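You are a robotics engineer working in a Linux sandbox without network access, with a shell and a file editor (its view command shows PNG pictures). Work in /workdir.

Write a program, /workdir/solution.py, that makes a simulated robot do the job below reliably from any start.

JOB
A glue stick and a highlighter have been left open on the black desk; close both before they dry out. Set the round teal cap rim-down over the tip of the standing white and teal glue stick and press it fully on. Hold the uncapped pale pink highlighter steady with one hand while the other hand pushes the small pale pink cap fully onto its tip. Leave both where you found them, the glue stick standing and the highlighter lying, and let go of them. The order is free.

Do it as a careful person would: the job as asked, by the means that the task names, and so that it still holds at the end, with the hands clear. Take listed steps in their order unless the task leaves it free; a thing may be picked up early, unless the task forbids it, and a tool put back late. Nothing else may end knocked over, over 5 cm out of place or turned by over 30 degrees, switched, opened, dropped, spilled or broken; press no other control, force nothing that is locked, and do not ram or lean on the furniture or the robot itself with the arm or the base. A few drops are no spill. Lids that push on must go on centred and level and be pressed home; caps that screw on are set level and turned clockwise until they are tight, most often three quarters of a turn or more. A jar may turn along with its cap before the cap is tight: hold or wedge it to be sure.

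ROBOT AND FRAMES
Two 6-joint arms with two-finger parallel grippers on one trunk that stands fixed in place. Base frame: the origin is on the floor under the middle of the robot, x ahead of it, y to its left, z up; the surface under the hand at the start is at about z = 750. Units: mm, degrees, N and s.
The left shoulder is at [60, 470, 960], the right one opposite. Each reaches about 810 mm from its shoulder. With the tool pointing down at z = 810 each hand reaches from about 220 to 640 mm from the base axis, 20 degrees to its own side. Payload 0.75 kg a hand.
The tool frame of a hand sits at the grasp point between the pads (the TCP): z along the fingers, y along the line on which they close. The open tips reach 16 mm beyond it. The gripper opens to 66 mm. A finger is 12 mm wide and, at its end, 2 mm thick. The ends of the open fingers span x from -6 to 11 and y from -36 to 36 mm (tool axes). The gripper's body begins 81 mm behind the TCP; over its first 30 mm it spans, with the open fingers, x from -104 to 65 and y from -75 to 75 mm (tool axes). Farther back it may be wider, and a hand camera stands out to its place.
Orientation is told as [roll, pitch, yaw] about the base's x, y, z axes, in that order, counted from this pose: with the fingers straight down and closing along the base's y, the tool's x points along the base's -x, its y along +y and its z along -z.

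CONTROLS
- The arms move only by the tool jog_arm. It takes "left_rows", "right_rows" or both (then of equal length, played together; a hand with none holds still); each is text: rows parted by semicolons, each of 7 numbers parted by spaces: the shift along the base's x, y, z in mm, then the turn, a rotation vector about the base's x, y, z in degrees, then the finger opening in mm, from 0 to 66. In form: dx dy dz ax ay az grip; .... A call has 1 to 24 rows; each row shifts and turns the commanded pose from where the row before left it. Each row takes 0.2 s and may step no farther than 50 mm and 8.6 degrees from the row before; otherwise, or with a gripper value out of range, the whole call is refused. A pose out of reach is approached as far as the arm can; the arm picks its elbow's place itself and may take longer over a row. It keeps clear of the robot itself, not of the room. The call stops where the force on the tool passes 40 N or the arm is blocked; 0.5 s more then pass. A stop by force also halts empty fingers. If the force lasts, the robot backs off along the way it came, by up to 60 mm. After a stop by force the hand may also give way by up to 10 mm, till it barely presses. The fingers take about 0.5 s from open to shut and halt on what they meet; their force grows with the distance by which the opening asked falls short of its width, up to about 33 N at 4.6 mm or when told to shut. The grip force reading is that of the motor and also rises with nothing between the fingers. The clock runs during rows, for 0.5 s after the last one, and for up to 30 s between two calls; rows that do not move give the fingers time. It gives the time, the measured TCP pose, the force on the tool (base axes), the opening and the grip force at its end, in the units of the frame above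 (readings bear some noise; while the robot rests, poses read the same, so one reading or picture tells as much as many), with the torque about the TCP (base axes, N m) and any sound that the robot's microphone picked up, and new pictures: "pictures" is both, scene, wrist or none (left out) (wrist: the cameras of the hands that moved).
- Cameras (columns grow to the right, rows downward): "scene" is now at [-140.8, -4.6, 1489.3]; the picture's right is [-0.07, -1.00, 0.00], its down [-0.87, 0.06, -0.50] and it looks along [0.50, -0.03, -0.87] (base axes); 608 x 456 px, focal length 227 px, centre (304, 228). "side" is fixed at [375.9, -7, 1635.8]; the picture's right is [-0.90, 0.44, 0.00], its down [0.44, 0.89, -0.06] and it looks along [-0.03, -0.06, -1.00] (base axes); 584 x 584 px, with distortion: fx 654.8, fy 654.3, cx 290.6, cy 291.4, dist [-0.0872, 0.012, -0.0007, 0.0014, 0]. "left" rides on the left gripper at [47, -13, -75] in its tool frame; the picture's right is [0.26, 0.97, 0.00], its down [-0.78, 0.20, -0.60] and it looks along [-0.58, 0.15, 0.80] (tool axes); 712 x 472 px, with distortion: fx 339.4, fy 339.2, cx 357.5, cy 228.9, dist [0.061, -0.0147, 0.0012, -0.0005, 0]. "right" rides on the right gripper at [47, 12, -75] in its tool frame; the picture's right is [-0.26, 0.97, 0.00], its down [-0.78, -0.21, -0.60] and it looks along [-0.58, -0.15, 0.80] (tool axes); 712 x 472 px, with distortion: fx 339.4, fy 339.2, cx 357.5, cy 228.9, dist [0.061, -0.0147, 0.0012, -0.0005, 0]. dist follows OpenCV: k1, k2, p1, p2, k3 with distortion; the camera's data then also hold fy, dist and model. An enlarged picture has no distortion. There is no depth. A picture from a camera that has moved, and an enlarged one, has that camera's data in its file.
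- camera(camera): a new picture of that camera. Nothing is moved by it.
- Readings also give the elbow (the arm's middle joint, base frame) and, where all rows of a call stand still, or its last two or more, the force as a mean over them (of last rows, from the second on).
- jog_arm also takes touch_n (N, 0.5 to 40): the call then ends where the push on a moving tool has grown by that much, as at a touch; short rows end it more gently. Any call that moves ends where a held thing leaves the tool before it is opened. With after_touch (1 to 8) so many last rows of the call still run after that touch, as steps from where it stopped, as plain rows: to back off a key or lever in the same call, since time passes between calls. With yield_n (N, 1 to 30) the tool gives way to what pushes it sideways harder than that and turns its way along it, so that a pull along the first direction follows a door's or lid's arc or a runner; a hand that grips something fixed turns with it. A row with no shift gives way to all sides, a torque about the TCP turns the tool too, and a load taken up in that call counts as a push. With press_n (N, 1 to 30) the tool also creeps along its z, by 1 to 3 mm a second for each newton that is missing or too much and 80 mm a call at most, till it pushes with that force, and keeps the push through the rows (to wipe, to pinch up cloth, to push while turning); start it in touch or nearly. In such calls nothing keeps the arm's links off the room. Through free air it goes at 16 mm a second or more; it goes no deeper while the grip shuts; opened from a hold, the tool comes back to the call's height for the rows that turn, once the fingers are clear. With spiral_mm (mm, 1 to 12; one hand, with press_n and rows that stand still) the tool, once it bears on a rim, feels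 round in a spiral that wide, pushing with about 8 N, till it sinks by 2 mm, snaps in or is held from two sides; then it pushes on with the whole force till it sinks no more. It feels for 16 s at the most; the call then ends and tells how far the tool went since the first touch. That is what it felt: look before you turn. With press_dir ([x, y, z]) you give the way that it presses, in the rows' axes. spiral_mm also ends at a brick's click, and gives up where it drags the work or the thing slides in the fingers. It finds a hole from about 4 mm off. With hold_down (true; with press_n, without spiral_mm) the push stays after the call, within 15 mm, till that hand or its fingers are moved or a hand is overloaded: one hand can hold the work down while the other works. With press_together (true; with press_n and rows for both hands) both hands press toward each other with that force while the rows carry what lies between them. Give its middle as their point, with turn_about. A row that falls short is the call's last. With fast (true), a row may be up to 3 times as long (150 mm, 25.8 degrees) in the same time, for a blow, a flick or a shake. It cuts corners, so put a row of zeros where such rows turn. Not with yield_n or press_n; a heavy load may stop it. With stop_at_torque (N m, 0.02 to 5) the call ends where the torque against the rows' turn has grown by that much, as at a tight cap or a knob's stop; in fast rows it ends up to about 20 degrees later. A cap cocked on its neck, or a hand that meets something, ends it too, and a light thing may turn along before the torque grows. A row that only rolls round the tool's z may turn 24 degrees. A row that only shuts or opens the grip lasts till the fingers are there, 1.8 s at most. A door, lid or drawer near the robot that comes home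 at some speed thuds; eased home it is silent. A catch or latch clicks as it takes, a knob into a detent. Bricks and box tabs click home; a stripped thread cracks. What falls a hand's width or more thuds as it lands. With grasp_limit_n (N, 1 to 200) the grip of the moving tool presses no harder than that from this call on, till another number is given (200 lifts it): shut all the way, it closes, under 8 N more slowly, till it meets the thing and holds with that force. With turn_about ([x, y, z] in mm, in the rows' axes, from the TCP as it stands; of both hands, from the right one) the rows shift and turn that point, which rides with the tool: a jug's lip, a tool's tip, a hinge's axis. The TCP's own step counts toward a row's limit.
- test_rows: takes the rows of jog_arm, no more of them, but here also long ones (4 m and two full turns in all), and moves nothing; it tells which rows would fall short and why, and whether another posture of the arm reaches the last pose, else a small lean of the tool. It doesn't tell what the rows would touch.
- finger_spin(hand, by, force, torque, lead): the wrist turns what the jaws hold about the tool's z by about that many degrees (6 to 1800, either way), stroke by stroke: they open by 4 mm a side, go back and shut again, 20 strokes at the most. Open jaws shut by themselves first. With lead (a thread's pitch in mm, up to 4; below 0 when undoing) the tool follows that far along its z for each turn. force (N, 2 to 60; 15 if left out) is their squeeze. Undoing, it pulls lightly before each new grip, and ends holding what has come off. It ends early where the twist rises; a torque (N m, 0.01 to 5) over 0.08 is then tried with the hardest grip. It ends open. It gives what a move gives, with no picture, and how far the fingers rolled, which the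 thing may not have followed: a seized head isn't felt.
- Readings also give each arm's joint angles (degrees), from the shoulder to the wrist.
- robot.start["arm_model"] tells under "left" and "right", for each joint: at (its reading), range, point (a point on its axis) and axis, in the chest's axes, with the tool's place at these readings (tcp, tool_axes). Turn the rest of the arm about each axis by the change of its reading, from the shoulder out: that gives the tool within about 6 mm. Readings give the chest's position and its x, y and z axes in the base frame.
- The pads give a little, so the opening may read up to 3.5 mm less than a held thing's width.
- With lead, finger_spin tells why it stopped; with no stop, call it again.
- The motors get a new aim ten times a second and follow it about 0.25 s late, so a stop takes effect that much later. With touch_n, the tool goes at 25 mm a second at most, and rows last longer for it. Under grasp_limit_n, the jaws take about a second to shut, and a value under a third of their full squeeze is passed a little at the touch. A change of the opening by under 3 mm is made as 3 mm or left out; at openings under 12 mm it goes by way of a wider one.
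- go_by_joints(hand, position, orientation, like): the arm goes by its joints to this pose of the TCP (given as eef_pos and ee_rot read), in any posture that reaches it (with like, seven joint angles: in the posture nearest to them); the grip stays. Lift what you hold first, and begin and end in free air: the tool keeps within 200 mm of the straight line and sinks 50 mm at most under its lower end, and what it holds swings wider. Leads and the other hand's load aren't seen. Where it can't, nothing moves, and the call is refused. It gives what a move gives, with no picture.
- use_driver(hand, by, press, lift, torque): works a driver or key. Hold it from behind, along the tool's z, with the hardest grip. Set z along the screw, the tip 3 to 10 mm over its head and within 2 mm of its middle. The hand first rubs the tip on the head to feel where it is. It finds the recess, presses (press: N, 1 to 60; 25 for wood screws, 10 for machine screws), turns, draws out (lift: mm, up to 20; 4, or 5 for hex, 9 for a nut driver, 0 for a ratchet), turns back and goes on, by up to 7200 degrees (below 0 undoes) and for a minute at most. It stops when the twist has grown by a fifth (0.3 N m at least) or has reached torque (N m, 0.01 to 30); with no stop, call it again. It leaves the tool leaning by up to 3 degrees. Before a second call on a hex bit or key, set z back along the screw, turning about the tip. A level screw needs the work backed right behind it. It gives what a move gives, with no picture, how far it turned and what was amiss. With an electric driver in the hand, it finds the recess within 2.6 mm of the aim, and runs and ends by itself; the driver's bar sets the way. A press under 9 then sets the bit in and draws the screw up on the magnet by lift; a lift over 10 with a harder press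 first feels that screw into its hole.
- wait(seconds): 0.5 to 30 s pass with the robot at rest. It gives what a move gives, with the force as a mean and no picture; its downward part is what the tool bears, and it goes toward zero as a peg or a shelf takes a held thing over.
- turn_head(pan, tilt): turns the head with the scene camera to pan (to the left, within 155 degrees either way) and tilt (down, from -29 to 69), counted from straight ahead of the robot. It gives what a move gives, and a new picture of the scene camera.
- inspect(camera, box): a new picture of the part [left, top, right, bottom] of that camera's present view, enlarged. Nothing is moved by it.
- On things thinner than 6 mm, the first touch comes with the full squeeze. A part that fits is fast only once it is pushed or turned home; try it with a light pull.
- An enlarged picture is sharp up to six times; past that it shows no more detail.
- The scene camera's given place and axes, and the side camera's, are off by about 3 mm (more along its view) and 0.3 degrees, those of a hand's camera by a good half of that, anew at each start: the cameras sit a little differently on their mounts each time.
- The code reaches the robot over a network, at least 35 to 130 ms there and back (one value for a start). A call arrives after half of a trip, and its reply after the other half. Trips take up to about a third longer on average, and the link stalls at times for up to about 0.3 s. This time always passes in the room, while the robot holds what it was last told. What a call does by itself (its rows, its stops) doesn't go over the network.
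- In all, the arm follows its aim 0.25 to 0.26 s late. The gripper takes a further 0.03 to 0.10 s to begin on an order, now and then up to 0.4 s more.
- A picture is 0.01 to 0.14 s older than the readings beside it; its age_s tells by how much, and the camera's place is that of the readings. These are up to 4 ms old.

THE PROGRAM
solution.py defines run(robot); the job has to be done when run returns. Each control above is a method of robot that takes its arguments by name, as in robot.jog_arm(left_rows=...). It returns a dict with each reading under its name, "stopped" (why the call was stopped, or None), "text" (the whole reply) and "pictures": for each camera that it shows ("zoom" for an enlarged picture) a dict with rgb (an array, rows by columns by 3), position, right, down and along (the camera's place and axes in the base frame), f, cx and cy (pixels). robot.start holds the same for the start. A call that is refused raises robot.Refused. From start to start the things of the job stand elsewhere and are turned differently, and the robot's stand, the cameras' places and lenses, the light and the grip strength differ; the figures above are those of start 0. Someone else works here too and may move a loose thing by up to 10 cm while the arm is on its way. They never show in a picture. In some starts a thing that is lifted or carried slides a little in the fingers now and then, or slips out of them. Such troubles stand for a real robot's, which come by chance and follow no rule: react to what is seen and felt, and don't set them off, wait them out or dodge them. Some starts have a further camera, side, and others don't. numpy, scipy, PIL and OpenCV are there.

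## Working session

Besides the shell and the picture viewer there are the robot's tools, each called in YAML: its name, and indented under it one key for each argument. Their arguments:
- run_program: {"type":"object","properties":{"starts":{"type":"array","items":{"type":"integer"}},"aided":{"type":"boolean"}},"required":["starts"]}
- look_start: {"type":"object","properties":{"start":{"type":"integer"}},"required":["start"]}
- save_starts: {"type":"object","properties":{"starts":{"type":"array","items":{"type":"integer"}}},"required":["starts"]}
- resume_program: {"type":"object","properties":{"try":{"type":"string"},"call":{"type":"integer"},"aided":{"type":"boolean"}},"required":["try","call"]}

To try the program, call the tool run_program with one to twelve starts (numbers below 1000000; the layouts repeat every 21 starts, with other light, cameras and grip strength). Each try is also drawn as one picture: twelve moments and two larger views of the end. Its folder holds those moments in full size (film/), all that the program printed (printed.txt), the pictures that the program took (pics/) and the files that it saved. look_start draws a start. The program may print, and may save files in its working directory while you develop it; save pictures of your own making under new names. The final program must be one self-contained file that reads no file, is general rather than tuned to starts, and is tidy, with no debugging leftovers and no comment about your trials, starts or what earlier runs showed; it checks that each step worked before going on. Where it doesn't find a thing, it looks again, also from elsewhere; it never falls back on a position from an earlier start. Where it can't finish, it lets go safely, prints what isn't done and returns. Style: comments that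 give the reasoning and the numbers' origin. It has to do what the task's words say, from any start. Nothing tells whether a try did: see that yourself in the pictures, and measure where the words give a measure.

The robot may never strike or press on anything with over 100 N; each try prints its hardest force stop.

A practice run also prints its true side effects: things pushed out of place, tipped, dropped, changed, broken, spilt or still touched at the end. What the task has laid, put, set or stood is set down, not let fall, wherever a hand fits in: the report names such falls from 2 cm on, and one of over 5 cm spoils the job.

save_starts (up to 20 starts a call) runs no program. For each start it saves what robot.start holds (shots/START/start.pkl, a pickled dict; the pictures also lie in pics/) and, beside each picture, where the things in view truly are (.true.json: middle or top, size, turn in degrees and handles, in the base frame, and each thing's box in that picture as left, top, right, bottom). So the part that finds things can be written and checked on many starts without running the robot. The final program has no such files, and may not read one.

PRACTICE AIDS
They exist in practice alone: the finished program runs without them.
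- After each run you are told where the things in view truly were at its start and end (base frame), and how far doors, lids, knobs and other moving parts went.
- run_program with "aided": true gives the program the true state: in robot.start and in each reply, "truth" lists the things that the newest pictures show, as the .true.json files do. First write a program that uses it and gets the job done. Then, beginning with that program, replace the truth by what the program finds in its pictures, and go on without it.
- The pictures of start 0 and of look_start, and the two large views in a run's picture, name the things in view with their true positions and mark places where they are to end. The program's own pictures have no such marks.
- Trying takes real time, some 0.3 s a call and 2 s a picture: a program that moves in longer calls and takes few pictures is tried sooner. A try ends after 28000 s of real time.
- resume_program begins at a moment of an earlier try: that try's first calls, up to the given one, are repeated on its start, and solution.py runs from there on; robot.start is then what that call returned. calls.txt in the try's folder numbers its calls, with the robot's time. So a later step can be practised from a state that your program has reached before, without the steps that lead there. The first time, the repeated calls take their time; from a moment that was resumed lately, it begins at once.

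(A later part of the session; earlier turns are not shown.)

```bash
cd /workdir; ls; wc -l src/*.py; cat build.sh; cat dev_run.py
```

```text
__pycache__
b1.txt
b2.txt
bench.py
build.sh
calib0.py
dev_base.py
dev_log.py
dev_run.py
devlib.py
exp.py
exp_pick.py
ls_truth.py
mont.py
my
pics
runs
shots
showfits.py
showlog.py
solution.py
src
src_v1
start0
t1.py
t10.py
t11.py
t12.py
t13.py
t14.py
t15.py
t16.py
t17.py
t18.py
t19.py
t2.py
t20.py
t21.py
t22.py
t3.py
t4.py
t5.py
t6.py
t7.py
t8.py
t9.py
vis_dev.py
   70 src/10_geom.py
  305 src/20_vision.py
  173 src/30_arm.py
  198 src/40_world.py
  133 src/50_plan.py
   82 src/55_desk.py
  131 src/60_moves.py
  210 src/70_job.py
 1302 total
#!/bin/bash
# usage: build.sh [extra files]  -> solution.py
cd /workdir; cat src/*.py "$@" > solution.py; python3 -m py_compile solution.py && wc -l solution.py


# ---- development wrapper
import pickle, time, traceback, functools
np.set_printoptions(precision=1,suppress=True,linewidth=220)
LOG=[]; CUR={}
def dlog(*a):
    R=CUR['R']; LOG.append('#%d '%len(R.log)+' '.join(str(v) for v in a))
class Logged:
    def __init__(s,robot):
        s._r=robot; s.start=robot.start; s.Refused=robot.Refused; s.log=[]; s.truth={t['name']:t for t in robot.start.get('truth',[])}
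    def __getattr__(s,name):
        f=getattr(s._r,name)
        def call(**kw):
            r=f(**kw); r['call']=(name,kw); s.log.append(('',r))
            for t in r.get('truth',[]) or []: s.truth[t['name']]=t
            if r.get('heard') or r.get('stopped'): dlog('!!',r.get('heard'),r.get('stopped'))
            return r
        return call
TN={'glue stick':'glue stick','teal cap':'glue stick cap','highlighter':'highlighter','pink cap':'highlighter cap'}
_locate=locate; _measure=World.measure
def locate(view,shape,guess,spread,solids):
    fit=_locate(view,shape,guess,spread,solids); CUR['fit']=(guess,spread,solids,fit); return fit
def dev_measure(self,name,view,thing,*a,**k):
    d=self.doubt(name,thing); ok=_measure(self,name,view,thing,*a,**k); guess,spread,so,fit=CUR['fit']; R=CUR['R']; r=R.log[-1][1]
    r.setdefault('fits',[]).append(dict(thing=thing.name,cam=name,shape=thing.shape.parts,guess=guess,spread=spread,C=fit.C,share=fit.share,count=fit.count,solids=so,cov=fit.cov,ok=ok,held=thing.holder and thing.holder.hand))
    s,t=between(guess,fit.C); tr=[t_ for t_ in r.get('truth') or [] if t_['name']==TN[thing.name]]
    dlog('   ',name[0],'%-11s %s %.2f n%d'%(thing.name,'ok' if ok else 'NO',fit.share,fit.count),s,t,'doubt',d,*(('err',apply(thing.T,thing.shape.middle)-tr[0]['centre'],'tilt',tr[0].get('tilt')) if tr else ()))
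    return ok
World.measure=dev_measure
def trace(cls,name,after=None):
    f=getattr(cls,name)
    @functools.wraps(f)
    def g(self,*a,**k):
        if not after: dlog('>',name,*[getattr(v,'hand',None) or v.name for v in a if hasattr(v,'hand') or hasattr(v,'name')])
        r=f(self,*a,**k)
        if after: after(self,*a,**k)
        return r
    setattr(cls,name,g)
for n in ('survey','watch','stand_by','pick','travel','lower','let_go','cap_on','close_glue','close_highlighter','recover','put_back','move','bring_home'):
    if hasattr(Job,n): trace(Job,n)
def after_follow(s,path,push=None):
    extra=''
    W=CUR['W']
    for base,cap in W.caps.items():
        if cap.holder is s and base.place is not None:
            p=apply(inv(base.T),cap.T[:3,3])-[0,0,base.seat]
            if np.linalg.norm(p)<45: extra='rim %s'%p
    dlog(' ',s.hand[0],'go',s.T[:3,3],'err',np.r_[between(path[-1],s.T)],'F',s.force,'gap',s.gap,extra,'push %s'%push if push is not None else '')
trace(Arm,'follow',after_follow)
trace(Arm,'swing_to',lambda s,q: dlog(' ',s.hand[0],'swung',s.T[:3,3],'q',s.q,'off',s.offset,'t',s.reply['clock']))
trace(Arm,'grip',lambda s,o: dlog(' ',s.hand[0],'grip',o,'gap',s.gap,s.reply[s.hand+'_gripper_force']))
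_look=World.look
def rimtxt(W,cap,base):
    D=inv(base.T)@cap.T; return 'RIM %s tilt %s'%(np.round(D[:3,3]-[0,0,base.seat],1),np.round(np.degrees(D[:2,2]),1))
def dev_look(W,name,things,points=None,**k):
    r=_look(W,name,things,points,**k)
    if points is not None and len(things)==2 and things[0].holder:
        cap,base=things; dlog('    ',name[0],rimtxt(W,cap,base))
        if SCENE2 and name==cap.holder.hand and base is W.stick:
            keep=W.P.copy(),W.head_error.copy(),[a.offset.copy() for a in W.arms.values()],[t.place for t in W.things]
            _look(W,'scene',things,points,least=0.5); dlog('     s',rimtxt(W,cap,base))
            W.P,W.head_error=keep[:2]
            for a,o in zip(W.arms.values(),keep[2]): a.offset=o
            for t,p in zip(W.things,keep[3]): t.place=p
    return r
World.look=dev_look; SCENE2=False
_print=print
def print(*a): dlog('PRINT',*a); _print('#%d'%len(CUR['R'].log),*a)
def run(robot):
    R=CUR['R']=Logged(robot); t0=time.time()
    try:
        CUR['W']=Job(R); CUR['W'].work()
    except Exception: print(traceback.format_exc()[-700:])
    finally:
        open('dev.txt','w').write('\n'.join(LOG)+'\n'); pickle.dump((R.start,R.log),open('log.pkl','wb'))
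        _print('real %.0fs cpu %.0fs'%(time.time()-t0,time.process_time()))
```

```bash
cd /workdir; cat src/10_geom.py src/20_vision.py
```

```text
import itertools

import cv2
import numpy as np
from scipy.ndimage import map_coordinates
from scipy.spatial import ConvexHull
from scipy.spatial.transform import Rotation

UP = np.array([0.0, 0.0, 1.0])
TOOL_DOWN = np.diag([-1.0, 1.0, -1.0])   # the tool's axes at roll, pitch, yaw = 0


# ---------------------------------------------------------------- poses (4 x 4, mm, degrees)

def rot(vector):
    return Rotation.from_rotvec(vector, degrees=True).as_matrix()


def rotvec(matrix):
    return Rotation.from_matrix(matrix).as_rotvec(degrees=True)


def pose(position=(0, 0, 0), axes=np.eye(3)):
    T = np.eye(4)
    T[:3, :3], T[:3, 3] = axes, position
    return T


def inv(T):
    return pose(-T[:3, :3].T @ T[:3, 3], T[:3, :3].T)


def apply(T, points):
    return np.asarray(points, float) @ T[:3, :3].T + T[:3, 3]


def nudge(T, shift=(0, 0, 0), turn=(0, 0, 0), about=None):
    """T turned about a point (its own origin by default) and shifted, in the outer axes."""
    about = T[:3, 3] if about is None else about
    R = rot(turn)
    return pose(R @ (T[:3, 3] - about) + about + shift, R @ T[:3, :3])


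def between(A, B):
    """The shift and the turn that take pose A to pose B."""
    return B[:3, 3] - A[:3, 3], rotvec(B[:3, :3] @ A[:3, :3].T)


def unit(v):
    return np.asarray(v, float) / np.linalg.norm(v)


def swing(a, b):
    """The least turn that takes direction a to direction b."""
    axis = np.cross(a, b)
    size = np.linalg.norm(axis)
    return axis / max(size, 1e-9) * np.degrees(np.arctan2(size, np.dot(a, b)))


def angle(a, b):
    return np.degrees(np.arctan2(np.linalg.norm(np.cross(a, b)), np.dot(a, b)))


def heading(v):
    return np.degrees(np.arctan2(v[1], v[0]))


def leaning(azimuth, tilt):
    """Tool axes with the fingers leaning from straight down toward an azimuth, closing level."""
    return rot([0, 0, azimuth]) @ rot([0, -tilt, 0]) @ TOOL_DOWN


# ---------------------------------------------------------------- the shapes of the four things

def rod(width, z0, z1, bevel0=0.0, bevel1=0.0):
    """Corners of a bevelled cylinder along z."""
    a = np.linspace(0, 2 * np.pi, 72, endpoint=False)
    r = width / 2
    rings = [(r - bevel0, z0), (r, z0 + bevel0), (r, z1 - bevel1), (r - bevel1, z1)]
    return np.vstack([np.c_[k * np.cos(a), k * np.sin(a), np.full(len(a), z)] for k, z in rings])


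def bar(wx, wy, z0, z1, radius):
    """Corners of a box along z with rounded edges."""
    ball = np.array([unit(v) for v in itertools.product(range(4), repeat=3) if max(v) == 3])
    corner = ball * radius + np.array([wx, wy, z1 - z0]) / 2 - radius
    return np.vstack([corner * s for s in itertools.product((-1, 1), repeat=3)]) + [0, 0, (z0 + z1) / 2]


def box(xs, ys, zs):
    return np.array(list(itertools.product(xs, ys, zs)), float)


class Shape:
    """Convex, coloured parts stacked along z."""

    def __init__(self, parts, is_round):
        self.parts, self.is_round = parts, is_round
        corners = np.vstack([v for _, v in parts])
        self.z0, self.z1 = corners[:, 2].min(), corners[:, 2].max()
        self.radius = corners[:, 1].max()
        self.middle = np.array([0, 0, (self.z0 + self.z1) / 2])
        self.bounds = box((-self.radius, self.radius), (-self.radius, self.radius), (self.z0, self.z1))


# Sizes in mm, measured on the parts. Each has z toward its closed end or tip. The origin is a
# cap's rim, the glue stick's foot, and the highlighter's shoulder, where its cap comes to sit.
STICK_SHOULDER = 61.8
STICK_BODY = [("white", rod(25.15, 0, 15.8, 0.3, 0.3)), ("teal", rod(23.9, 15.8, 19.8)),
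              ("white", rod(24.65, 19.8, 59.8)), ("teal", rod(24.3, 59.8, STICK_SHOULDER, 0, 0.6))]
STICK = Shape(STICK_BODY + [("teal", rod(19.0, STICK_SHOULDER, 76.4, 0, 0.6)),
                            ("white", rod(16.1, 76.4, 82.0, 0, 0.35))], True)
TEAL_CAP = Shape([("teal", rod(25.27, 0, 35, 0.1, 1.1))], True)
PEN_BODY = [("pink", bar(12, 12, -129, 0, 1.3))]
PEN = Shape(PEN_BODY + [("pink", rod(7.0, 0, 13.9, 0, 0.4)), ("pink", bar(2, 4, 13.9, 22, 0.3))], False)
PINK_CAP = Shape([("pink", bar(12, 12, 0, 35.7, 1.3))], False)
CLOSED_STICK = Shape(STICK_BODY + [("teal", TEAL_CAP.parts[0][1] + STICK_SHOULDER * UP)], True)
CLOSED_PEN = Shape([("pink", bar(12, 12, -129, 35.7, 1.3))], False)


# ---------------------------------------------------------------- fitting a shape to a picture

def ramp(x, low, high):
    return np.clip((x - low) / (high - low), 0, 1)


def sample(image, at):
    return map_coordinates(image, at.T[::-1], order=0).T


class View:
    """An enlarged picture (these have no distortion) and how teal, pink or white each pixel is."""

    def __init__(self, picture):
        self.rgb = picture["rgb"].astype(np.float32)
        self.size = np.array(self.rgb.shape[1::-1])
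        self.f = picture["f"]
        self.centre = np.array([picture["cx"], picture["cy"]]) - 0.5
        self.T = camera_pose(picture)
        smooth = cv2.GaussianBlur(self.rgb, (0, 0), 0.8)
        r, g, b = smooth.transpose(2, 0, 1)
        self.light = smooth.min(2)
        self.dark = max(10.0, min(80.0, np.percentile(self.light, 30)))   # the desk's level
        teal = ramp((np.minimum(g, b) - r) / (np.maximum(g, b) + 15), 0.08, 0.2)
        # Beige has red over green too, but also green over blue; lit pink may burn out to white.
        pink = np.maximum(ramp(r - g - 0.6 * np.maximum(g - b, 0), 4 + 0.015 * r, 10 + 0.035 * r), ramp(r, 240, 250))
        white = ramp(self.light, 1.2 * self.dark + 8, 1.7 * self.dark + 20) * (1 - teal)
        self.colour = {"teal": teal, "pink": pink, "white": white}

    def pixels(self, points):
        return points[..., :2] / points[..., 2:] * self.f + self.centre

    def ray(self, pixel):
        return unit(np.r_[(pixel - self.centre) / self.f, 1])


def camera_pose(picture):
    axes = np.array([picture["right"], picture["down"], picture["along"]]).T
    return pose(picture["position"], Rotation.from_matrix(axes).as_matrix())


def hidden(points, solids):
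    """Which points (camera frame) lie in or behind one of these convex solids (lists of planes)."""
    out = np.zeros(len(points), bool)
    for planes in solids:
        rate = points @ planes[:, :3].T
        t = -planes[:, 3] / np.where(abs(rate) < 1e-9, 1e-9, rate)
        enter = np.where(rate < 0, t, 0).max(1)
        leave = np.where(rate >= 0, t, 1).min(1)
        out |= np.maximum(enter, 0) < np.minimum(leave, 1)
    return out


class Outline:
    """Points, `step` pixels apart, where a shape at pose C (camera frame) shows an edge."""

    def __init__(self, view, shape, C, solids, step):
        hulls = []
        for _, corners in shape.parts:
            # A long part may pass beside the lens: cut it off 20 mm in front of it.
            corners = corners.copy()
            short = np.clip(20 - apply(C, corners)[:, 2], 0, None)
            corners[:, 2] += short / (C[2, 2] if abs(C[2, 2]) > 0.05 else 1)
            u = view.pixels(apply(C, corners))
            ring = cv2.convexHull(u.astype(np.float32), returnPoints=False)[:, 0]
            ring = np.r_[ring, ring[0]]
            edge = np.diff(u[ring], axis=0)
            length = np.linalg.norm(edge, axis=1) + 1e-9
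            hulls.append((corners[ring], u[ring], np.c_[edge[:, 1], -edge[:, 0]] / length[:, None], length))

        def depth(k, at):
            _, u, normal, length = hulls[k]
            return ((u[:-1] * normal).sum(1) - at @ normal.T)[:, length > 1e-3].min(1)

        # Of stacked parts, the one nearer to the lens along the axis hides the other.
        eye = inv(C)[2, 3]
        away = [max(v[:, 2].min() - eye, eye - v[:, 2].max(), 0) for _, v in shape.parts]
        found = []
        for k, (colour, _) in enumerate(shape.parts):
            corners, _, normal, length = hulls[k]
            run = np.r_[0, np.cumsum(length)]
            t = np.arange(step / 2, min(run[-1], 20000), step)
            i = np.searchsorted(run, t) - 1
            z = apply(C, corners)[:, 2]
            w = (t - run[i]) / length[i]
            w = (w * z[i] / (w * z[i] + (1 - w) * z[i + 1]))[:, None]
            X, n = corners[i] * (1 - w) + corners[i + 1] * w, normal[i]
            if shape.is_round and len(hulls) == 1 and 0 < unit(inv(C)[:3, 3] - [0, 0, shape.z1])[2] < 0.42:
                # Gloss pales an end face seen at under 25 degrees: use its near edge, not its far one.
                X[X[:, 2] > shape.z1 - 0.01, :2] *= -1
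            at = view.pixels(apply(C, X))
            keep = ((at > -view.size / 3) & (at < view.size * 4 / 3)).all(1) & ~hidden(apply(C, X), solids)
            beyond = np.full(len(at), "", "U5")
            for j in sorted(set(range(len(hulls))) - {k}, key=lambda j: -away[j]):
                if away[j] < away[k]:
                    keep &= (depth(j, at) < -1.5) & (depth(j, at + 3 * n) < 0)
                else:
                    beyond[depth(j, at + 2 * n) > 0] = shape.parts[j][0]
            keep &= beyond != colour
            # Teal is the surest colour, so an edge between white and teal counts as the teal's.
            flip = beyond == "teal"
            found.append((X[keep], np.where(flip[:, None], -n, n)[keep], np.where(flip, "teal", colour)[keep]))
        self.points, self.normals, self.colours = (np.concatenate(v) for v in zip(*found))


def find_edges(view, line, C, reach):
    """For each outline point the nearest good edge along its normal: pixel, in view, found."""
    n, rows = line.normals, np.arange(len(line.points))
    at = view.pixels(apply(C, line.points))
    s = np.arange(-reach - 7, reach + 8.0)
    across = np.c_[-n[:, 1], n[:, 0]][:, None, None] * np.array([-1.5, 0, 1.5])[:, None]
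    grid = (at[:, None] + s[:, None] * n[:, None])[:, :, None] + across
    in_view = ((grid >= 0) & (grid <= view.size - 1)).all((1, 2, 3))

    def profile(image):
        return map_coordinates(image, [grid[..., 1], grid[..., 0]], order=1).mean(2)

    own = np.zeros(grid.shape[:2])
    for colour in set(line.colours):
        own += profile(view.colour[colour]) * (line.colours == colour)[:, None]
    # Gloss greys a part's very edge, so its colour only vouches for an edge; the slope places it.
    inner = np.max([np.roll(own, k, 1) for k in range(2, 7)], 0)
    outer = np.mean([np.roll(own, -k, 1) for k in range(2, 5)], 0)
    rgb = np.stack([profile(view.rgb[..., c]) for c in range(3)], -1)
    step = np.roll(rgb, 1, 1) - np.roll(rgb, -1, 1)
    slope = np.linalg.norm(step, axis=2)
    peak = (slope >= np.roll(slope, 1, 1)) & (slope >= np.roll(slope, -1, 1)) & (abs(s) <= reach)
    score = peak * slope / (slope + 25) * inner * (1 - 0.75 * outer)
    best = np.maximum(np.argmax(score * np.exp(-0.5 * (s / (1.2 * reach)) ** 2), 1), 2)
    near = best[:, None] + np.arange(-2, 3)
    weight = (step[rows[:, None], near] * step[rows, best][:, None]).sum(-1)
    weight = np.clip(weight - 0.4 * weight[:, 2:3], 0, None)
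    offset = (weight * s[near]).sum(1) / (weight.sum(1) + 1e-9)
    return at + offset[:, None] * n, in_view, in_view & (score[rows, best] > 0.1)


class Fit:
    """A shape's pose C in the camera frame, and the share of its `count` outline points found.

    `cov` is what the picture alone leaves open, and `rest` the step by which it would go on.
    """

    def __init__(self, C, share=0.0, count=0, cov=None, rest=None):
        self.C, self.share, self.count, self.cov, self.rest = C, share, count, cov, rest


def refine(view, shape, C, solids, guess, trust, reaches):
    """Robust least squares on the edges within these reaches (mm), held to a guess by `trust`."""
    for mm in reaches:
        distance = apply(C, shape.middle)[2]
        if distance < 25:
            return Fit(C)
        reach = int(np.clip(mm * view.f / distance, 3, 60))
        line = Outline(view, shape, C, solids, np.clip(view.f / distance * 0.6, 2, 5))
        if len(line.points) < 12:
            return Fit(C)
        at, in_view, found = find_edges(view, line, C, reach)
        if found.sum() < 12:
            return Fit(C)
        X, n, at = line.points[found], line.normals[found], at[found]
        scale = max(0.7, reach / 3)
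        for _ in range(5):
            P = apply(C, X)
            miss = ((view.pixels(P) - at) * n).sum(1)
            pull = np.c_[n, -(n * P[:, :2]).sum(1) / P[:, 2]] * view.f / P[:, 2:]
            J = np.c_[pull, np.radians(np.cross(P - C[:3, 3], pull))]
            # Neighbouring points share their errors, so each counts as twice the scale off.
            w = 1 / (1 + (miss / scale) ** 2) ** 2 / (2 * scale) ** 2
            known = J.T @ (J * w[:, None])
            d = -np.linalg.solve(known + trust, J.T @ (w * miss) + trust @ np.r_[between(guess, C)])
            C = nudge(C, d[:3], d[3:])
    cov = np.linalg.inv(known + 1e-4 * np.eye(6))
    rest = -cov @ J.T @ (w * miss) - d
    if shape.is_round:
        cov[3:, 3:] += 1e4 * np.outer(C[:3, 2], C[:3, 2])
    return Fit(C, (1 / (1 + (miss / 1.3) ** 2)).sum() / in_view.sum(), int(in_view.sum()), cov, rest)


def slide(view, shape, C, solids, reach, spins):
    """The pose, shifted by up to `reach` pixels and spun in the picture, whose outline fits best."""
    middle = apply(C, shape.middle)
    gap = max(1.5, 1.5 * view.f / max(middle[2], 50))
    steps = np.arange(-reach, reach + 1, max(1, gap / 1.2, reach / 40))
    shifts = np.stack(np.meshgrid(steps, steps), -1).reshape(-1, 2)
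    soft = {c: cv2.GaussianBlur(view.colour[c], (0, 0), gap / 1.5) for c, _ in shape.parts}
    best, best_pose = 0, C
    for spin in spins:
        B = nudge(C, turn=unit(middle) * spin, about=middle)
        line = Outline(view, shape, B, solids, max(3, 1.5 * gap))
        if not len(line.points):
            continue
        at = view.pixels(apply(B, line.points))
        total = np.zeros(len(shifts))
        for colour in set(line.colours):
            mine = line.colours == colour
            inner, outer = (map_coordinates(soft[colour], (at[mine] + k * gap * line.normals[mine]
                                                           + shifts[:, None]).T[::-1], order=0, cval=np.nan)
                            for k in (-1, 1))
            # A point without an edge costs, or a bar would slide along to bring more of it in view.
            total += np.nansum(inner - outer - 0.3, 0)
        if total.max() > best:
            anchor = np.clip(at, 0, view.size).mean(0)
            turn = swing(view.ray(anchor), view.ray(anchor + shifts[np.argmax(total)]))
            best, best_pose = total.max(), pose(axes=rot(turn)) @ B
    return best_pose


def locate(view, shape, guess, spread, solids):
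    """Fits a shape to a picture, from a guess at its pose whose covariance is `spread`."""
    trust = np.linalg.inv(4 * spread + np.eye(6))
    mm, degrees = (np.sqrt(np.linalg.eigvalsh(M)[-1]) for M in (spread[:3, :3], spread[3:5, 3:5]))
    fine = (1.5, 1, 0.6, 0.4, 0.4)
    fits = [refine(view, shape, guess, solids, guess, trust, fine)]
    if fits[0].share < 0.9:
        reach = min((3 * mm + 2) / max(apply(guess, shape.middle)[2], 50), 0.35) * view.f
        C = slide(view, shape, guess, solids, reach, min(degrees + 2, 6) * np.array([0, -1, 1, -2, 2]))
        fits.append(refine(view, shape, C, solids, guess, trust, (4, 4, 2.5) * int(mm > 2) + fine))
    best = max(fits, key=lambda fit: fit.share)
    if not shape.is_round and 0.3 < best.share < 0.95:
        # A square bar rolled a little either way has nearly the same outline: try both.
        for roll in (-10, 10):
            fits.append(refine(view, shape, nudge(best.C, turn=best.C[:3, 2] * roll), solids, guess, trust, fine))
    return max(fits, key=lambda fit: fit.share)


def search(view, shape, poses, spots, solids):
    """The likeliest of these poses, moved to any of these spots: those with the shape's colours
    inside their outline and not outside it, where the dark desk should be."""
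    to_camera = inv(view.T)
    dark = 1 - ramp(view.rgb.max(2), 1.5 * view.dark + 15, 2.2 * view.dark + 30)
    likely = np.max([view.colour[colour] for colour, _ in shape.parts], 0) > 0.4
    if not shape.is_round:      # there is much pink paper about, but not with the desk close by
        likely &= cv2.blur(dark, (41, 41)) > 0.15
    middles = apply(to_camera, spots + apply(poses[0], shape.middle))
    spots = spots[sample(likely, view.pixels(middles)) & (middles[:, 2] > 50) & ~hidden(middles, solids)]
    scores = np.zeros((len(poses), len(spots)))
    tiles = spots // 150      # within such a tile a thing is seen from much the same side
    for tile in np.unique(tiles, axis=0):
        here = (tiles == tile).all(1)
        for score, T in zip(scores, poses):
            C = to_camera @ nudge(T, spots[here].mean(0))
            gap = 3 * view.f / apply(C, shape.middle)[2]      # 3 mm, in pixels
            edge = Outline(view, shape, C, [], 2 * gap)
            at = view.pixels(apply(to_camera, spots[here, None] + apply(T, edge.points)))
            for colour in set(edge.colours):
                mine, image = edge.colours == colour, view.colour[colour]
                inner, outer = (at[:, mine] + k * gap * edge.normals[mine] for k in (-1, 1))
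                fit = sample(image, inner) * (1 - sample(image, outer)) * (0.6 + 0.4 * sample(dark, outer))
                score[here] += fit.sum(1) / len(mine)
    best = []
    while len(best) < 3 and scores.max(initial=0) > 0.3:
        k, spot = np.unravel_index(scores.argmax(), scores.shape)
        best.append(nudge(poses[k], spots[spot]))
        scores[:, np.linalg.norm(spots - spots[spot], axis=1) < 20] = 0
    return best
```

```bash
cd /workdir; cat src/30_arm.py src/40_world.py
```

```text
# ---------------------------------------------------------------- one arm

JOINTS = [0, 1, 3, 4, 5, 6]      # the readings list a seventh joint that these arms lack
ELBOW, WRIST_BEND = 2, 4
# How far each joint may truly stand from its reading, in degrees; the wrist is the loosest.
OFFSET_SPREAD = np.array([2.0, 1.5, 1.5, 4.0, 3.0, 4.0])
# Degrees by which a joint's aim must lead it before friction lets it follow (measured; taken a
# little short, so that a move falls short rather than overshoots).
PLAY = np.array([0.18, 1.1, 0.22, 0.12, 0.2, 0.08])
STIFFNESS = np.array([3.3, 3.3, 3.3, 0.9, 0.9, 0.6])      # N m a degree, from pressing on the desk
# The hand behind its fingers, measured in pictures of it: rail, two camera mounts and wrist.
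HAND = [box((-24, 24), (-75, 75), (-112, -74)), box((20, 68), (-28, 28), (-112, -66)),
        box((-108, -20), (-25, 25), (-142, -90)), box((-35, 35), (-35, 35), (-235, -112))]


class Trouble(Exception):
    """Something is not as planned: the hands let go safely, and the step begins anew."""


def line(A, B, mm=30.0, degrees=6.0):
    """Poses after A along the straight way to B, at most so far apart."""
    shift, turn = between(A, B)
    n = int(max(1, np.ceil(np.linalg.norm(shift) / mm), np.ceil(np.linalg.norm(turn) / degrees)))
    return [nudge(A, shift * k / n, turn * k / n) for k in range(1, n + 1)]


def fingers(gap):
    """The corners of the two toed-in fingers in the tool's frame, measured in its pictures."""
    y = gap / 2
    one = np.vstack([box((-1, 7), (y, y + 2), (16,)), box((-6, 12), (y + 0.6, y + 6), (0,)),
                     box((-24, 30), (y + 6, y + 30), (-60,))])
    return [one, one * [1, -1, 1]]


class Arm:
    """An arm's kinematics and moves. Its joints truly stand `offset` from what the motors read."""

    def __init__(self, robot, hand):
        self.robot, self.hand = robot, hand
        model, chest = robot.start["arm_model"][hand], np.array(robot.start["chest position"])
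        self.rest, self.range, self.points, self.axes = (
            np.array(model[key], float)[JOINTS] for key in ("at", "range", "point", "axis"))
        self.points += chest
        self.shoulder = self.points[1]
        self.axes /= np.linalg.norm(self.axes, axis=1)[:, None]
        self.rest_pose = pose(model["tcp"] + chest, Rotation.from_matrix(np.transpose(model["tool_axes"])).as_matrix())
        self.offset, self.play = np.zeros(6), np.zeros(6)
        self.load, self.heard_snap = None, False
        self.read(robot.start)
        self.aim, self.opening = self.reading, 66.0
        self.sag = np.zeros(3), np.zeros(3)      # from where the tool rests to its aim, play apart
        self.lens = robot.start["pictures"][hand]
        self.mount = inv(self.reading) @ camera_pose(self.lens)

    def forward(self, q):
        """The tool's pose, and its shift and turn for each degree of each joint."""
        T, axes, points = np.eye(4), [], []
        for R, axis, point in zip(rot(self.axes * (q - self.rest)[:, None]), self.axes, self.points):
            axes.append(T[:3, :3] @ axis)
            points.append(apply(T, point))
            T = T @ pose(point - R @ point, R)
        T = T @ self.rest_pose
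        return T, np.c_[np.radians(np.cross(axes, T[:3, 3] - points)), axes].T

    def solve(self, T, q):
        """The joint angles near q that come closest to a pose, and by how much they miss it."""
        weight = np.repeat([1.0, 3.0], 3)
        for _ in range(25):
            at, J = self.forward(q)
            miss, J = np.r_[between(at, T)] * weight, J * weight[:, None]
            step = np.linalg.solve(J.T @ J + 0.01 * np.eye(6), J.T @ miss)
            if abs(step).max() < 1e-3:
                break
            q = q + step * min(1, 25 / abs(step).max())
            q[ELBOW] = max(q[ELBOW], 5)
        return q, np.linalg.norm(miss)

    def postures(self, T):
        """The joint angles that reach a pose, with the wrist bent either way."""
        way = heading(T[:3, 3] - self.shoulder) * self.axes[0, 2]
        q, miss = self.solve(T, np.array([way, 35, 85, 0, 50 if T[2, 2] < -0.5 else -50, 0]))
        flipped = q * [1, 1, 1, 1, -1, 1] + [0, 0, 0, 180, 0, 180]
        return [(p + 180) % 360 - 180 for p in (q, flipped) if miss < 0.5]

    def way(self, a, b, count):
        """Postures from a to b: the tool goes straight, the wrist's joints evenly, so that they cannot whirl."""
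        for q, point in zip(np.linspace(a, b, count), np.linspace(*(self.forward(p)[0][:3, 3] for p in (a, b)), count)):
            for _ in range(4):
                T, J = self.forward(q)
                q[:3] += np.clip(np.linalg.solve(J[:3, :3], point - T[:3, 3]), -15, 15)
            yield q

    @property
    def T(self):
        """Where the tool truly is, as far as is known."""
        return self.forward(self.q + self.offset)[0]

    def read(self, reply):
        def get(name):
            return np.array(reply[f"{self.hand}_{name}"], float)

        axes = Rotation.from_euler("xyz", get("ee_rot"), degrees=True).as_matrix() @ TOOL_DOWN
        self.reading = pose(get("eef_pos"), axes)
        self.q = self.solve(self.reading, get("joint angles")[JOINTS])[0]
        self.force, self.gap, self.reply = get("contact_force"), float(get("finger_gap")), reply

    def check(self, reply):
        """Takes in the reply to a move, which must have run to its end with the load still held."""
        self.read(reply)
        self.heard_snap |= "snap" in str(reply.get("heard"))
        if reply["stopped"]:      # a stop takes the aim back to where the tool is
            self.aim, self.play = self.reading, np.zeros(6)
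        if self.load and self.gap < self.load.shape.radius:
            lost, self.load = self.load, None
            lost.place, lost.holder = None, None
            raise Trouble(f"the {lost.name} slipped out of the {self.hand} hand")
        if reply["stopped"]:
            raise Trouble(f"the {self.hand} arm was stopped: {reply['stopped']}")

    def jog(self, aims):
        """Plays rows through these aims."""
        aims = [T for A, B in zip([self.aim] + aims, aims) for T in line(A, B, 49, 8.4)]
        for k in range(0, len(aims), 24):
            rows = []
            for aim in aims[k:k + 24]:
                rows.append(" ".join(f"{v:.3f}" for v in np.r_[between(self.aim, aim) + (self.opening,)]))
                self.aim = aim
            self.check(self.robot.jog_arm(**{f"{self.hand}_rows": ";".join(rows)}))

    def follow(self, path, push=(0, 0, 0)):
        """Goes through true poses; each joint's aim leads by its play, and so as to push (N)."""
        q, play, aims = self.q, self.play, []
        for T in path:
            step = self.solve(T, q + self.offset)[0] - self.offset - q
            q, play = q + step, np.clip(play + 6 * step, -PLAY, PLAY)
            lead = np.degrees(push @ self.forward(q)[1][:3]) / 1000 / STIFFNESS
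            aims.append(nudge(self.forward(q + play + lead)[0], *self.sag))
        self.jog(aims)
        self.play = np.clip(play + q - self.q, -PLAY, PLAY)

    def go(self, T, within=3.0, mm=30.0, tries=4):
        """Moves straight through free air, and again till the tool is within so many mm."""
        for _ in range(tries):
            self.follow(line(self.T, T, mm))
            self.sag = between(self.forward(self.q + self.play)[0], self.aim)
            shift, turn = between(self.T, T)
            # Height is the coarsest of an arm's moves, and matters least.
            if np.linalg.norm(np.r_[shift * [1, 1, 0.5], turn * 0.5]) < within:
                break

    def swing_to(self, goal):
        """Goes to these true joint angles along `way`, by the joints, some 35 degrees at a time."""
        start = self.q + self.offset
        for q in np.array(list(self.way(start, goal, 2 + int(abs(goal - start).max() / 35))))[1:] - self.offset:
            aim = nudge(self.forward(q)[0], *self.sag)
            angles = Rotation.from_matrix(aim[:3, :3] @ TOOL_DOWN).as_euler("xyz", degrees=True)
            try:
                reply = self.robot.go_by_joints(hand=self.hand, position=aim[:3, 3].tolist(),
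                                                orientation=angles.tolist(), like=np.insert(q, 2, 0).tolist())
            except self.robot.Refused:      # its search is not sure to find this posture: lead it there
                self.follow([self.forward(p + self.offset)[0] for p in np.linspace(self.q, q, 10)[1:]])
            else:
                self.aim, self.play = aim, np.clip(q - self.q, -PLAY, PLAY)
                self.check(reply)
        if abs(self.q + self.offset - goal).max() > 15:
            raise Trouble(f"the {self.hand} arm did not get where it was sent")
        self.sag = between(self.forward(self.q + self.play)[0], self.aim)

    def grip(self, opening):
        self.opening = opening
        self.jog([self.aim])


# ---------------------------------------------------------------- where hands and things truly are

DESK = 750.0
PLATE = box((-100, 150), (-600, 600), (870, 890))      # the arms' own base plate, measured in pictures
SLIP = np.array([4, 0.3, 4, 1, 3, 1])      # between the pads a thing can only slide, and turn about y


def carry(arm_to_point):
    """What a shift and turn at one point come to at another point of the same body."""
    A = np.eye(6)
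    A[:3, 3:] = np.radians(np.cross(np.eye(3), arm_to_point)).T
    return A


def both(R):
    return np.kron(np.eye(2), R)


class Thing:
    """A shape with its pose in the room, or, while a hand has it, in that hand's frame.

    `hold` is where along its axis it is gripped, and `seat` where a cap's rim comes to sit on it.
    """

    def __init__(self, name, shape, hold, seat=None):
        self.name, self.shape, self.hold, self.seat = name, shape, hold, seat
        self.opening = 2 * shape.radius + 20
        self.slot, self.place, self.holder, self.taken = None, None, None, None

    @property
    def T(self):
        return self.holder.T @ self.place if self.holder else self.place


class World:
    """A Kalman filter on the arms' offsets, the head camera's error and the things' poses."""

    def __init__(self, robot):
        self.robot = robot
        self.arms = {hand: Arm(robot, hand) for hand in ("left", "right")}
        slots = [slice(k, k + 6) for k in range(0, 42, 6)]
        self.slot = dict(zip(("left", "right", "scene"), slots))
        # Caps are held well above their rims, the highlighter just behind its shoulder.
        self.stick, self.teal_cap = Thing("glue stick", STICK, 45, STICK_SHOULDER), Thing("teal cap", TEAL_CAP, 22)
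        self.pen, self.pink_cap = Thing("highlighter", PEN, -20, 0), Thing("pink cap", PINK_CAP, 24)
        self.things = [self.stick, self.pen, self.teal_cap, self.pink_cap]
        for thing, slot in zip(self.things, slots[3:]):
            thing.slot = slot
        self.P = np.diag(np.r_[OFFSET_SPREAD, OFFSET_SPREAD, 3, 3, 3, 0.3, 0.3, 0.3, np.ones(24)] ** 2)
        self.head_error, self.head_lens = np.zeros(6), robot.start["pictures"]["scene"]
        self.seen_at = {hand: arm.q for hand, arm in self.arms.items()}

    def put(self, thing, T, spread):
        """Starts anew on a thing's pose in the room."""
        thing.place, thing.holder = T, None
        self.P[thing.slot], self.P[:, thing.slot] = 0, 0
        self.loosen(thing, spread)

    def loosen(self, thing, spread):
        self.P[thing.slot, thing.slot] += np.diag(np.square(spread, dtype=float))

    def doubt_arm(self, arm):
        slot = self.slot[arm.hand]
        self.P[slot, slot] += np.diag(OFFSET_SPREAD ** 2)

    def change_frame(self, thing, holder):
        """Hands a thing over from the room to a hand, or back (holder None)."""
        arm, T = holder or thing.holder, thing.T
        self.drift(arm)
        F = np.eye(42)
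        F[thing.slot] = self.thing_rows(thing)
        if holder:
            F[thing.slot] = both(arm.T[:3, :3].T) @ (F[thing.slot] - self.camera_rows(arm.hand, T[:3, 3]))
        self.P = F @ self.P @ F.T
        thing.place, thing.holder = inv(arm.T) @ T if holder else T, holder
        arm.load = thing if holder else None

    def drift(self, arm):
        """Posture and slack change the offsets a little with every move."""
        moved = abs(arm.q - self.seen_at[arm.hand])
        spread = OFFSET_SPREAD * min(moved.max() / 120, 0.8) + np.minimum(0.3 * moved, 0.08) + 0.02
        slot = self.slot[arm.hand]
        self.P[slot, slot] += np.diag(spread ** 2)
        self.seen_at[arm.hand] = arm.q

    def camera(self, name):
        if name == "scene":
            return nudge(camera_pose(self.head_lens), self.head_error[:3], self.head_error[3:])
        return self.arms[name].T @ self.arms[name].mount

    def camera_rows(self, name, point):
        """How the filter's errors move a point that rides with a camera."""
        rows = np.zeros((6, 42))
        if name == "scene":
            T, J = self.camera(name), np.eye(6)
        else:
            T, J = self.arms[name].forward(self.arms[name].q + self.arms[name].offset)
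        rows[:, self.slot[name]] = carry(point - T[:3, 3]) @ J
        return rows

    def thing_rows(self, thing):
        """How the filter's errors move a thing."""
        rows = self.camera_rows(thing.holder.hand, thing.T[:3, 3]) if thing.holder else np.zeros((6, 42))
        rows[:, thing.slot] = both(thing.holder.T[:3, :3]) if thing.holder else np.eye(6)
        return rows

    def update(self, H, miss, noise, gate):
        """Takes in a measurement, unless it lies more than `gate` standard deviations off."""
        S = H @ self.P @ H.T + noise
        if miss @ np.linalg.solve(S, miss) > gate ** 2:
            return False
        gain = self.P @ H.T @ np.linalg.inv(S)
        self.P -= gain @ S @ gain.T
        self.P = (self.P + self.P.T) / 2
        x = gain @ miss
        self.head_error += x[self.slot["scene"]]
        for hand, arm in self.arms.items():
            arm.offset = arm.offset + x[self.slot[hand]]
        for thing in self.things:
            if thing.place is not None:
                thing.place = nudge(thing.place, *x[thing.slot].reshape(2, 3))
        return True

    def doubt(self, name, thing):
        """How uncertain a thing's middle and its turn are as seen from a camera: mm, degrees."""
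        middle = apply(thing.T, thing.shape.middle)
        H = carry(middle - thing.T[:3, 3]) @ self.thing_rows(thing) - self.camera_rows(name, middle)
        S = H @ self.P @ H.T
        across = np.eye(3) - np.outer(thing.T[:3, 2], thing.T[:3, 2]) * thing.shape.is_round
        return np.sqrt([np.linalg.eigvalsh(M)[-1] for M in (S[:3, :3], across @ S[3:, 3:] @ across)])

    def picture(self, name, points, margin):
        """An enlarged picture of these points of the room, with a margin in mm."""
        lens = self.head_lens if name == "scene" else self.arms[name].lens
        size = np.array(lens["rgb"].shape[1::-1])
        p = apply(inv(self.camera(name)), points)
        depth = np.maximum(p[:, 2:], 30)
        u = np.clip(p[:, :2] / depth, -1.3, 1.3)
        u *= 1 + lens.get("dist", [0])[0] * (u ** 2).sum(1, keepdims=True)
        u, room = u * lens["f"] + [lens["cx"], lens["cy"]], margin / depth * lens["f"]
        low, high = np.clip((u - room).min(0), 0, size), np.clip((u + room).max(0), 0, size)
        half = size * np.clip(((high - low) / size).max(), 1 / 6, 1) / 2     # sharp up to six times
        middle = np.clip((low + high) / 2, half, size - half)
        corners = [int(v) for v in np.r_[middle - half, middle + half]]
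        view = View(self.robot.inspect(camera=name, box=corners)["pictures"]["zoom"])
        if name != "scene":      # the arm may have crept since its last reading
            arm = self.arms[name]
            arm.q = arm.solve(view.T @ inv(arm.mount), arm.q)[0]
        return view

    def solids(self, name, thing):
        """What may hide a thing from a camera: the hands, the other things, the base plate."""
        to_camera = inv(self.camera(name))
        bodies = [apply(arm.T, finger) for arm in self.arms.values() for finger in fingers(arm.gap + 1)]
        bodies += [apply(arm.T, piece) for arm in self.arms.values() if arm.hand != name for piece in HAND]
        bodies += [apply(other.T, corners) for other in self.things if other is not thing and other.place is not None
                   for _, corners in other.shape.parts]
        return [ConvexHull(apply(to_camera, corners)).equations for corners in bodies + [PLATE]]

    def measure(self, name, view, thing, least):
        """Looks for a thing in a picture about where it is expected, and takes in what is found."""
        camera = self.camera(name)
        guess = inv(camera) @ thing.T
        H = both(camera[:3, :3].T) @ (self.thing_rows(thing) - self.camera_rows(name, thing.T[:3, 3]))
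        fit = locate(view, thing.shape, guess, H @ self.P @ H.T, self.solids(name, thing))
        if fit.share < least or fit.count < 25:
            return False
        miss = np.r_[between(guess, fit.C)]
        # Beyond the fit's own scatter: 0.4 % of the distance from the shapes' sizes, and a part
        # of the miss, since the filter takes turns to be small.
        extra = np.repeat([0.1, 0.3] + 0.04 * np.linalg.norm(miss.reshape(2, 3), axis=1), 3)
        noise = fit.cov + np.diag(extra ** 2)
        noise[:3, :3] += np.outer(fit.C[:3, 3], fit.C[:3, 3]) * 0.004 ** 2
        return self.update(H, miss + fit.rest, noise, gate=6)

    def look(self, name, things, points=None, least=0.6):
        """One picture of some things (or of given points on them); returns those that were found."""
        latest = max((arm.reply for arm in self.arms.values()), key=lambda reply: reply["clock"])
        for arm in self.arms.values():
            arm.read(latest)
            self.drift(arm)
        if points is None:
            points = np.vstack([apply(thing.T, thing.shape.bounds) for thing in things])
        view = self.picture(name, points, 5 + 2.5 * max(self.doubt(name, thing)[0] for thing in things))
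        found = []
        for thing in things:
            if self.measure(name, view, thing, least):
                found.append(thing)
            elif thing.holder:      # it may have slid in the fingers
                before = self.P.copy()
                self.loosen(thing, SLIP)
                if self.measure(name, view, thing, least):
                    found.append(thing)
                else:
                    self.P = before
        return found
```

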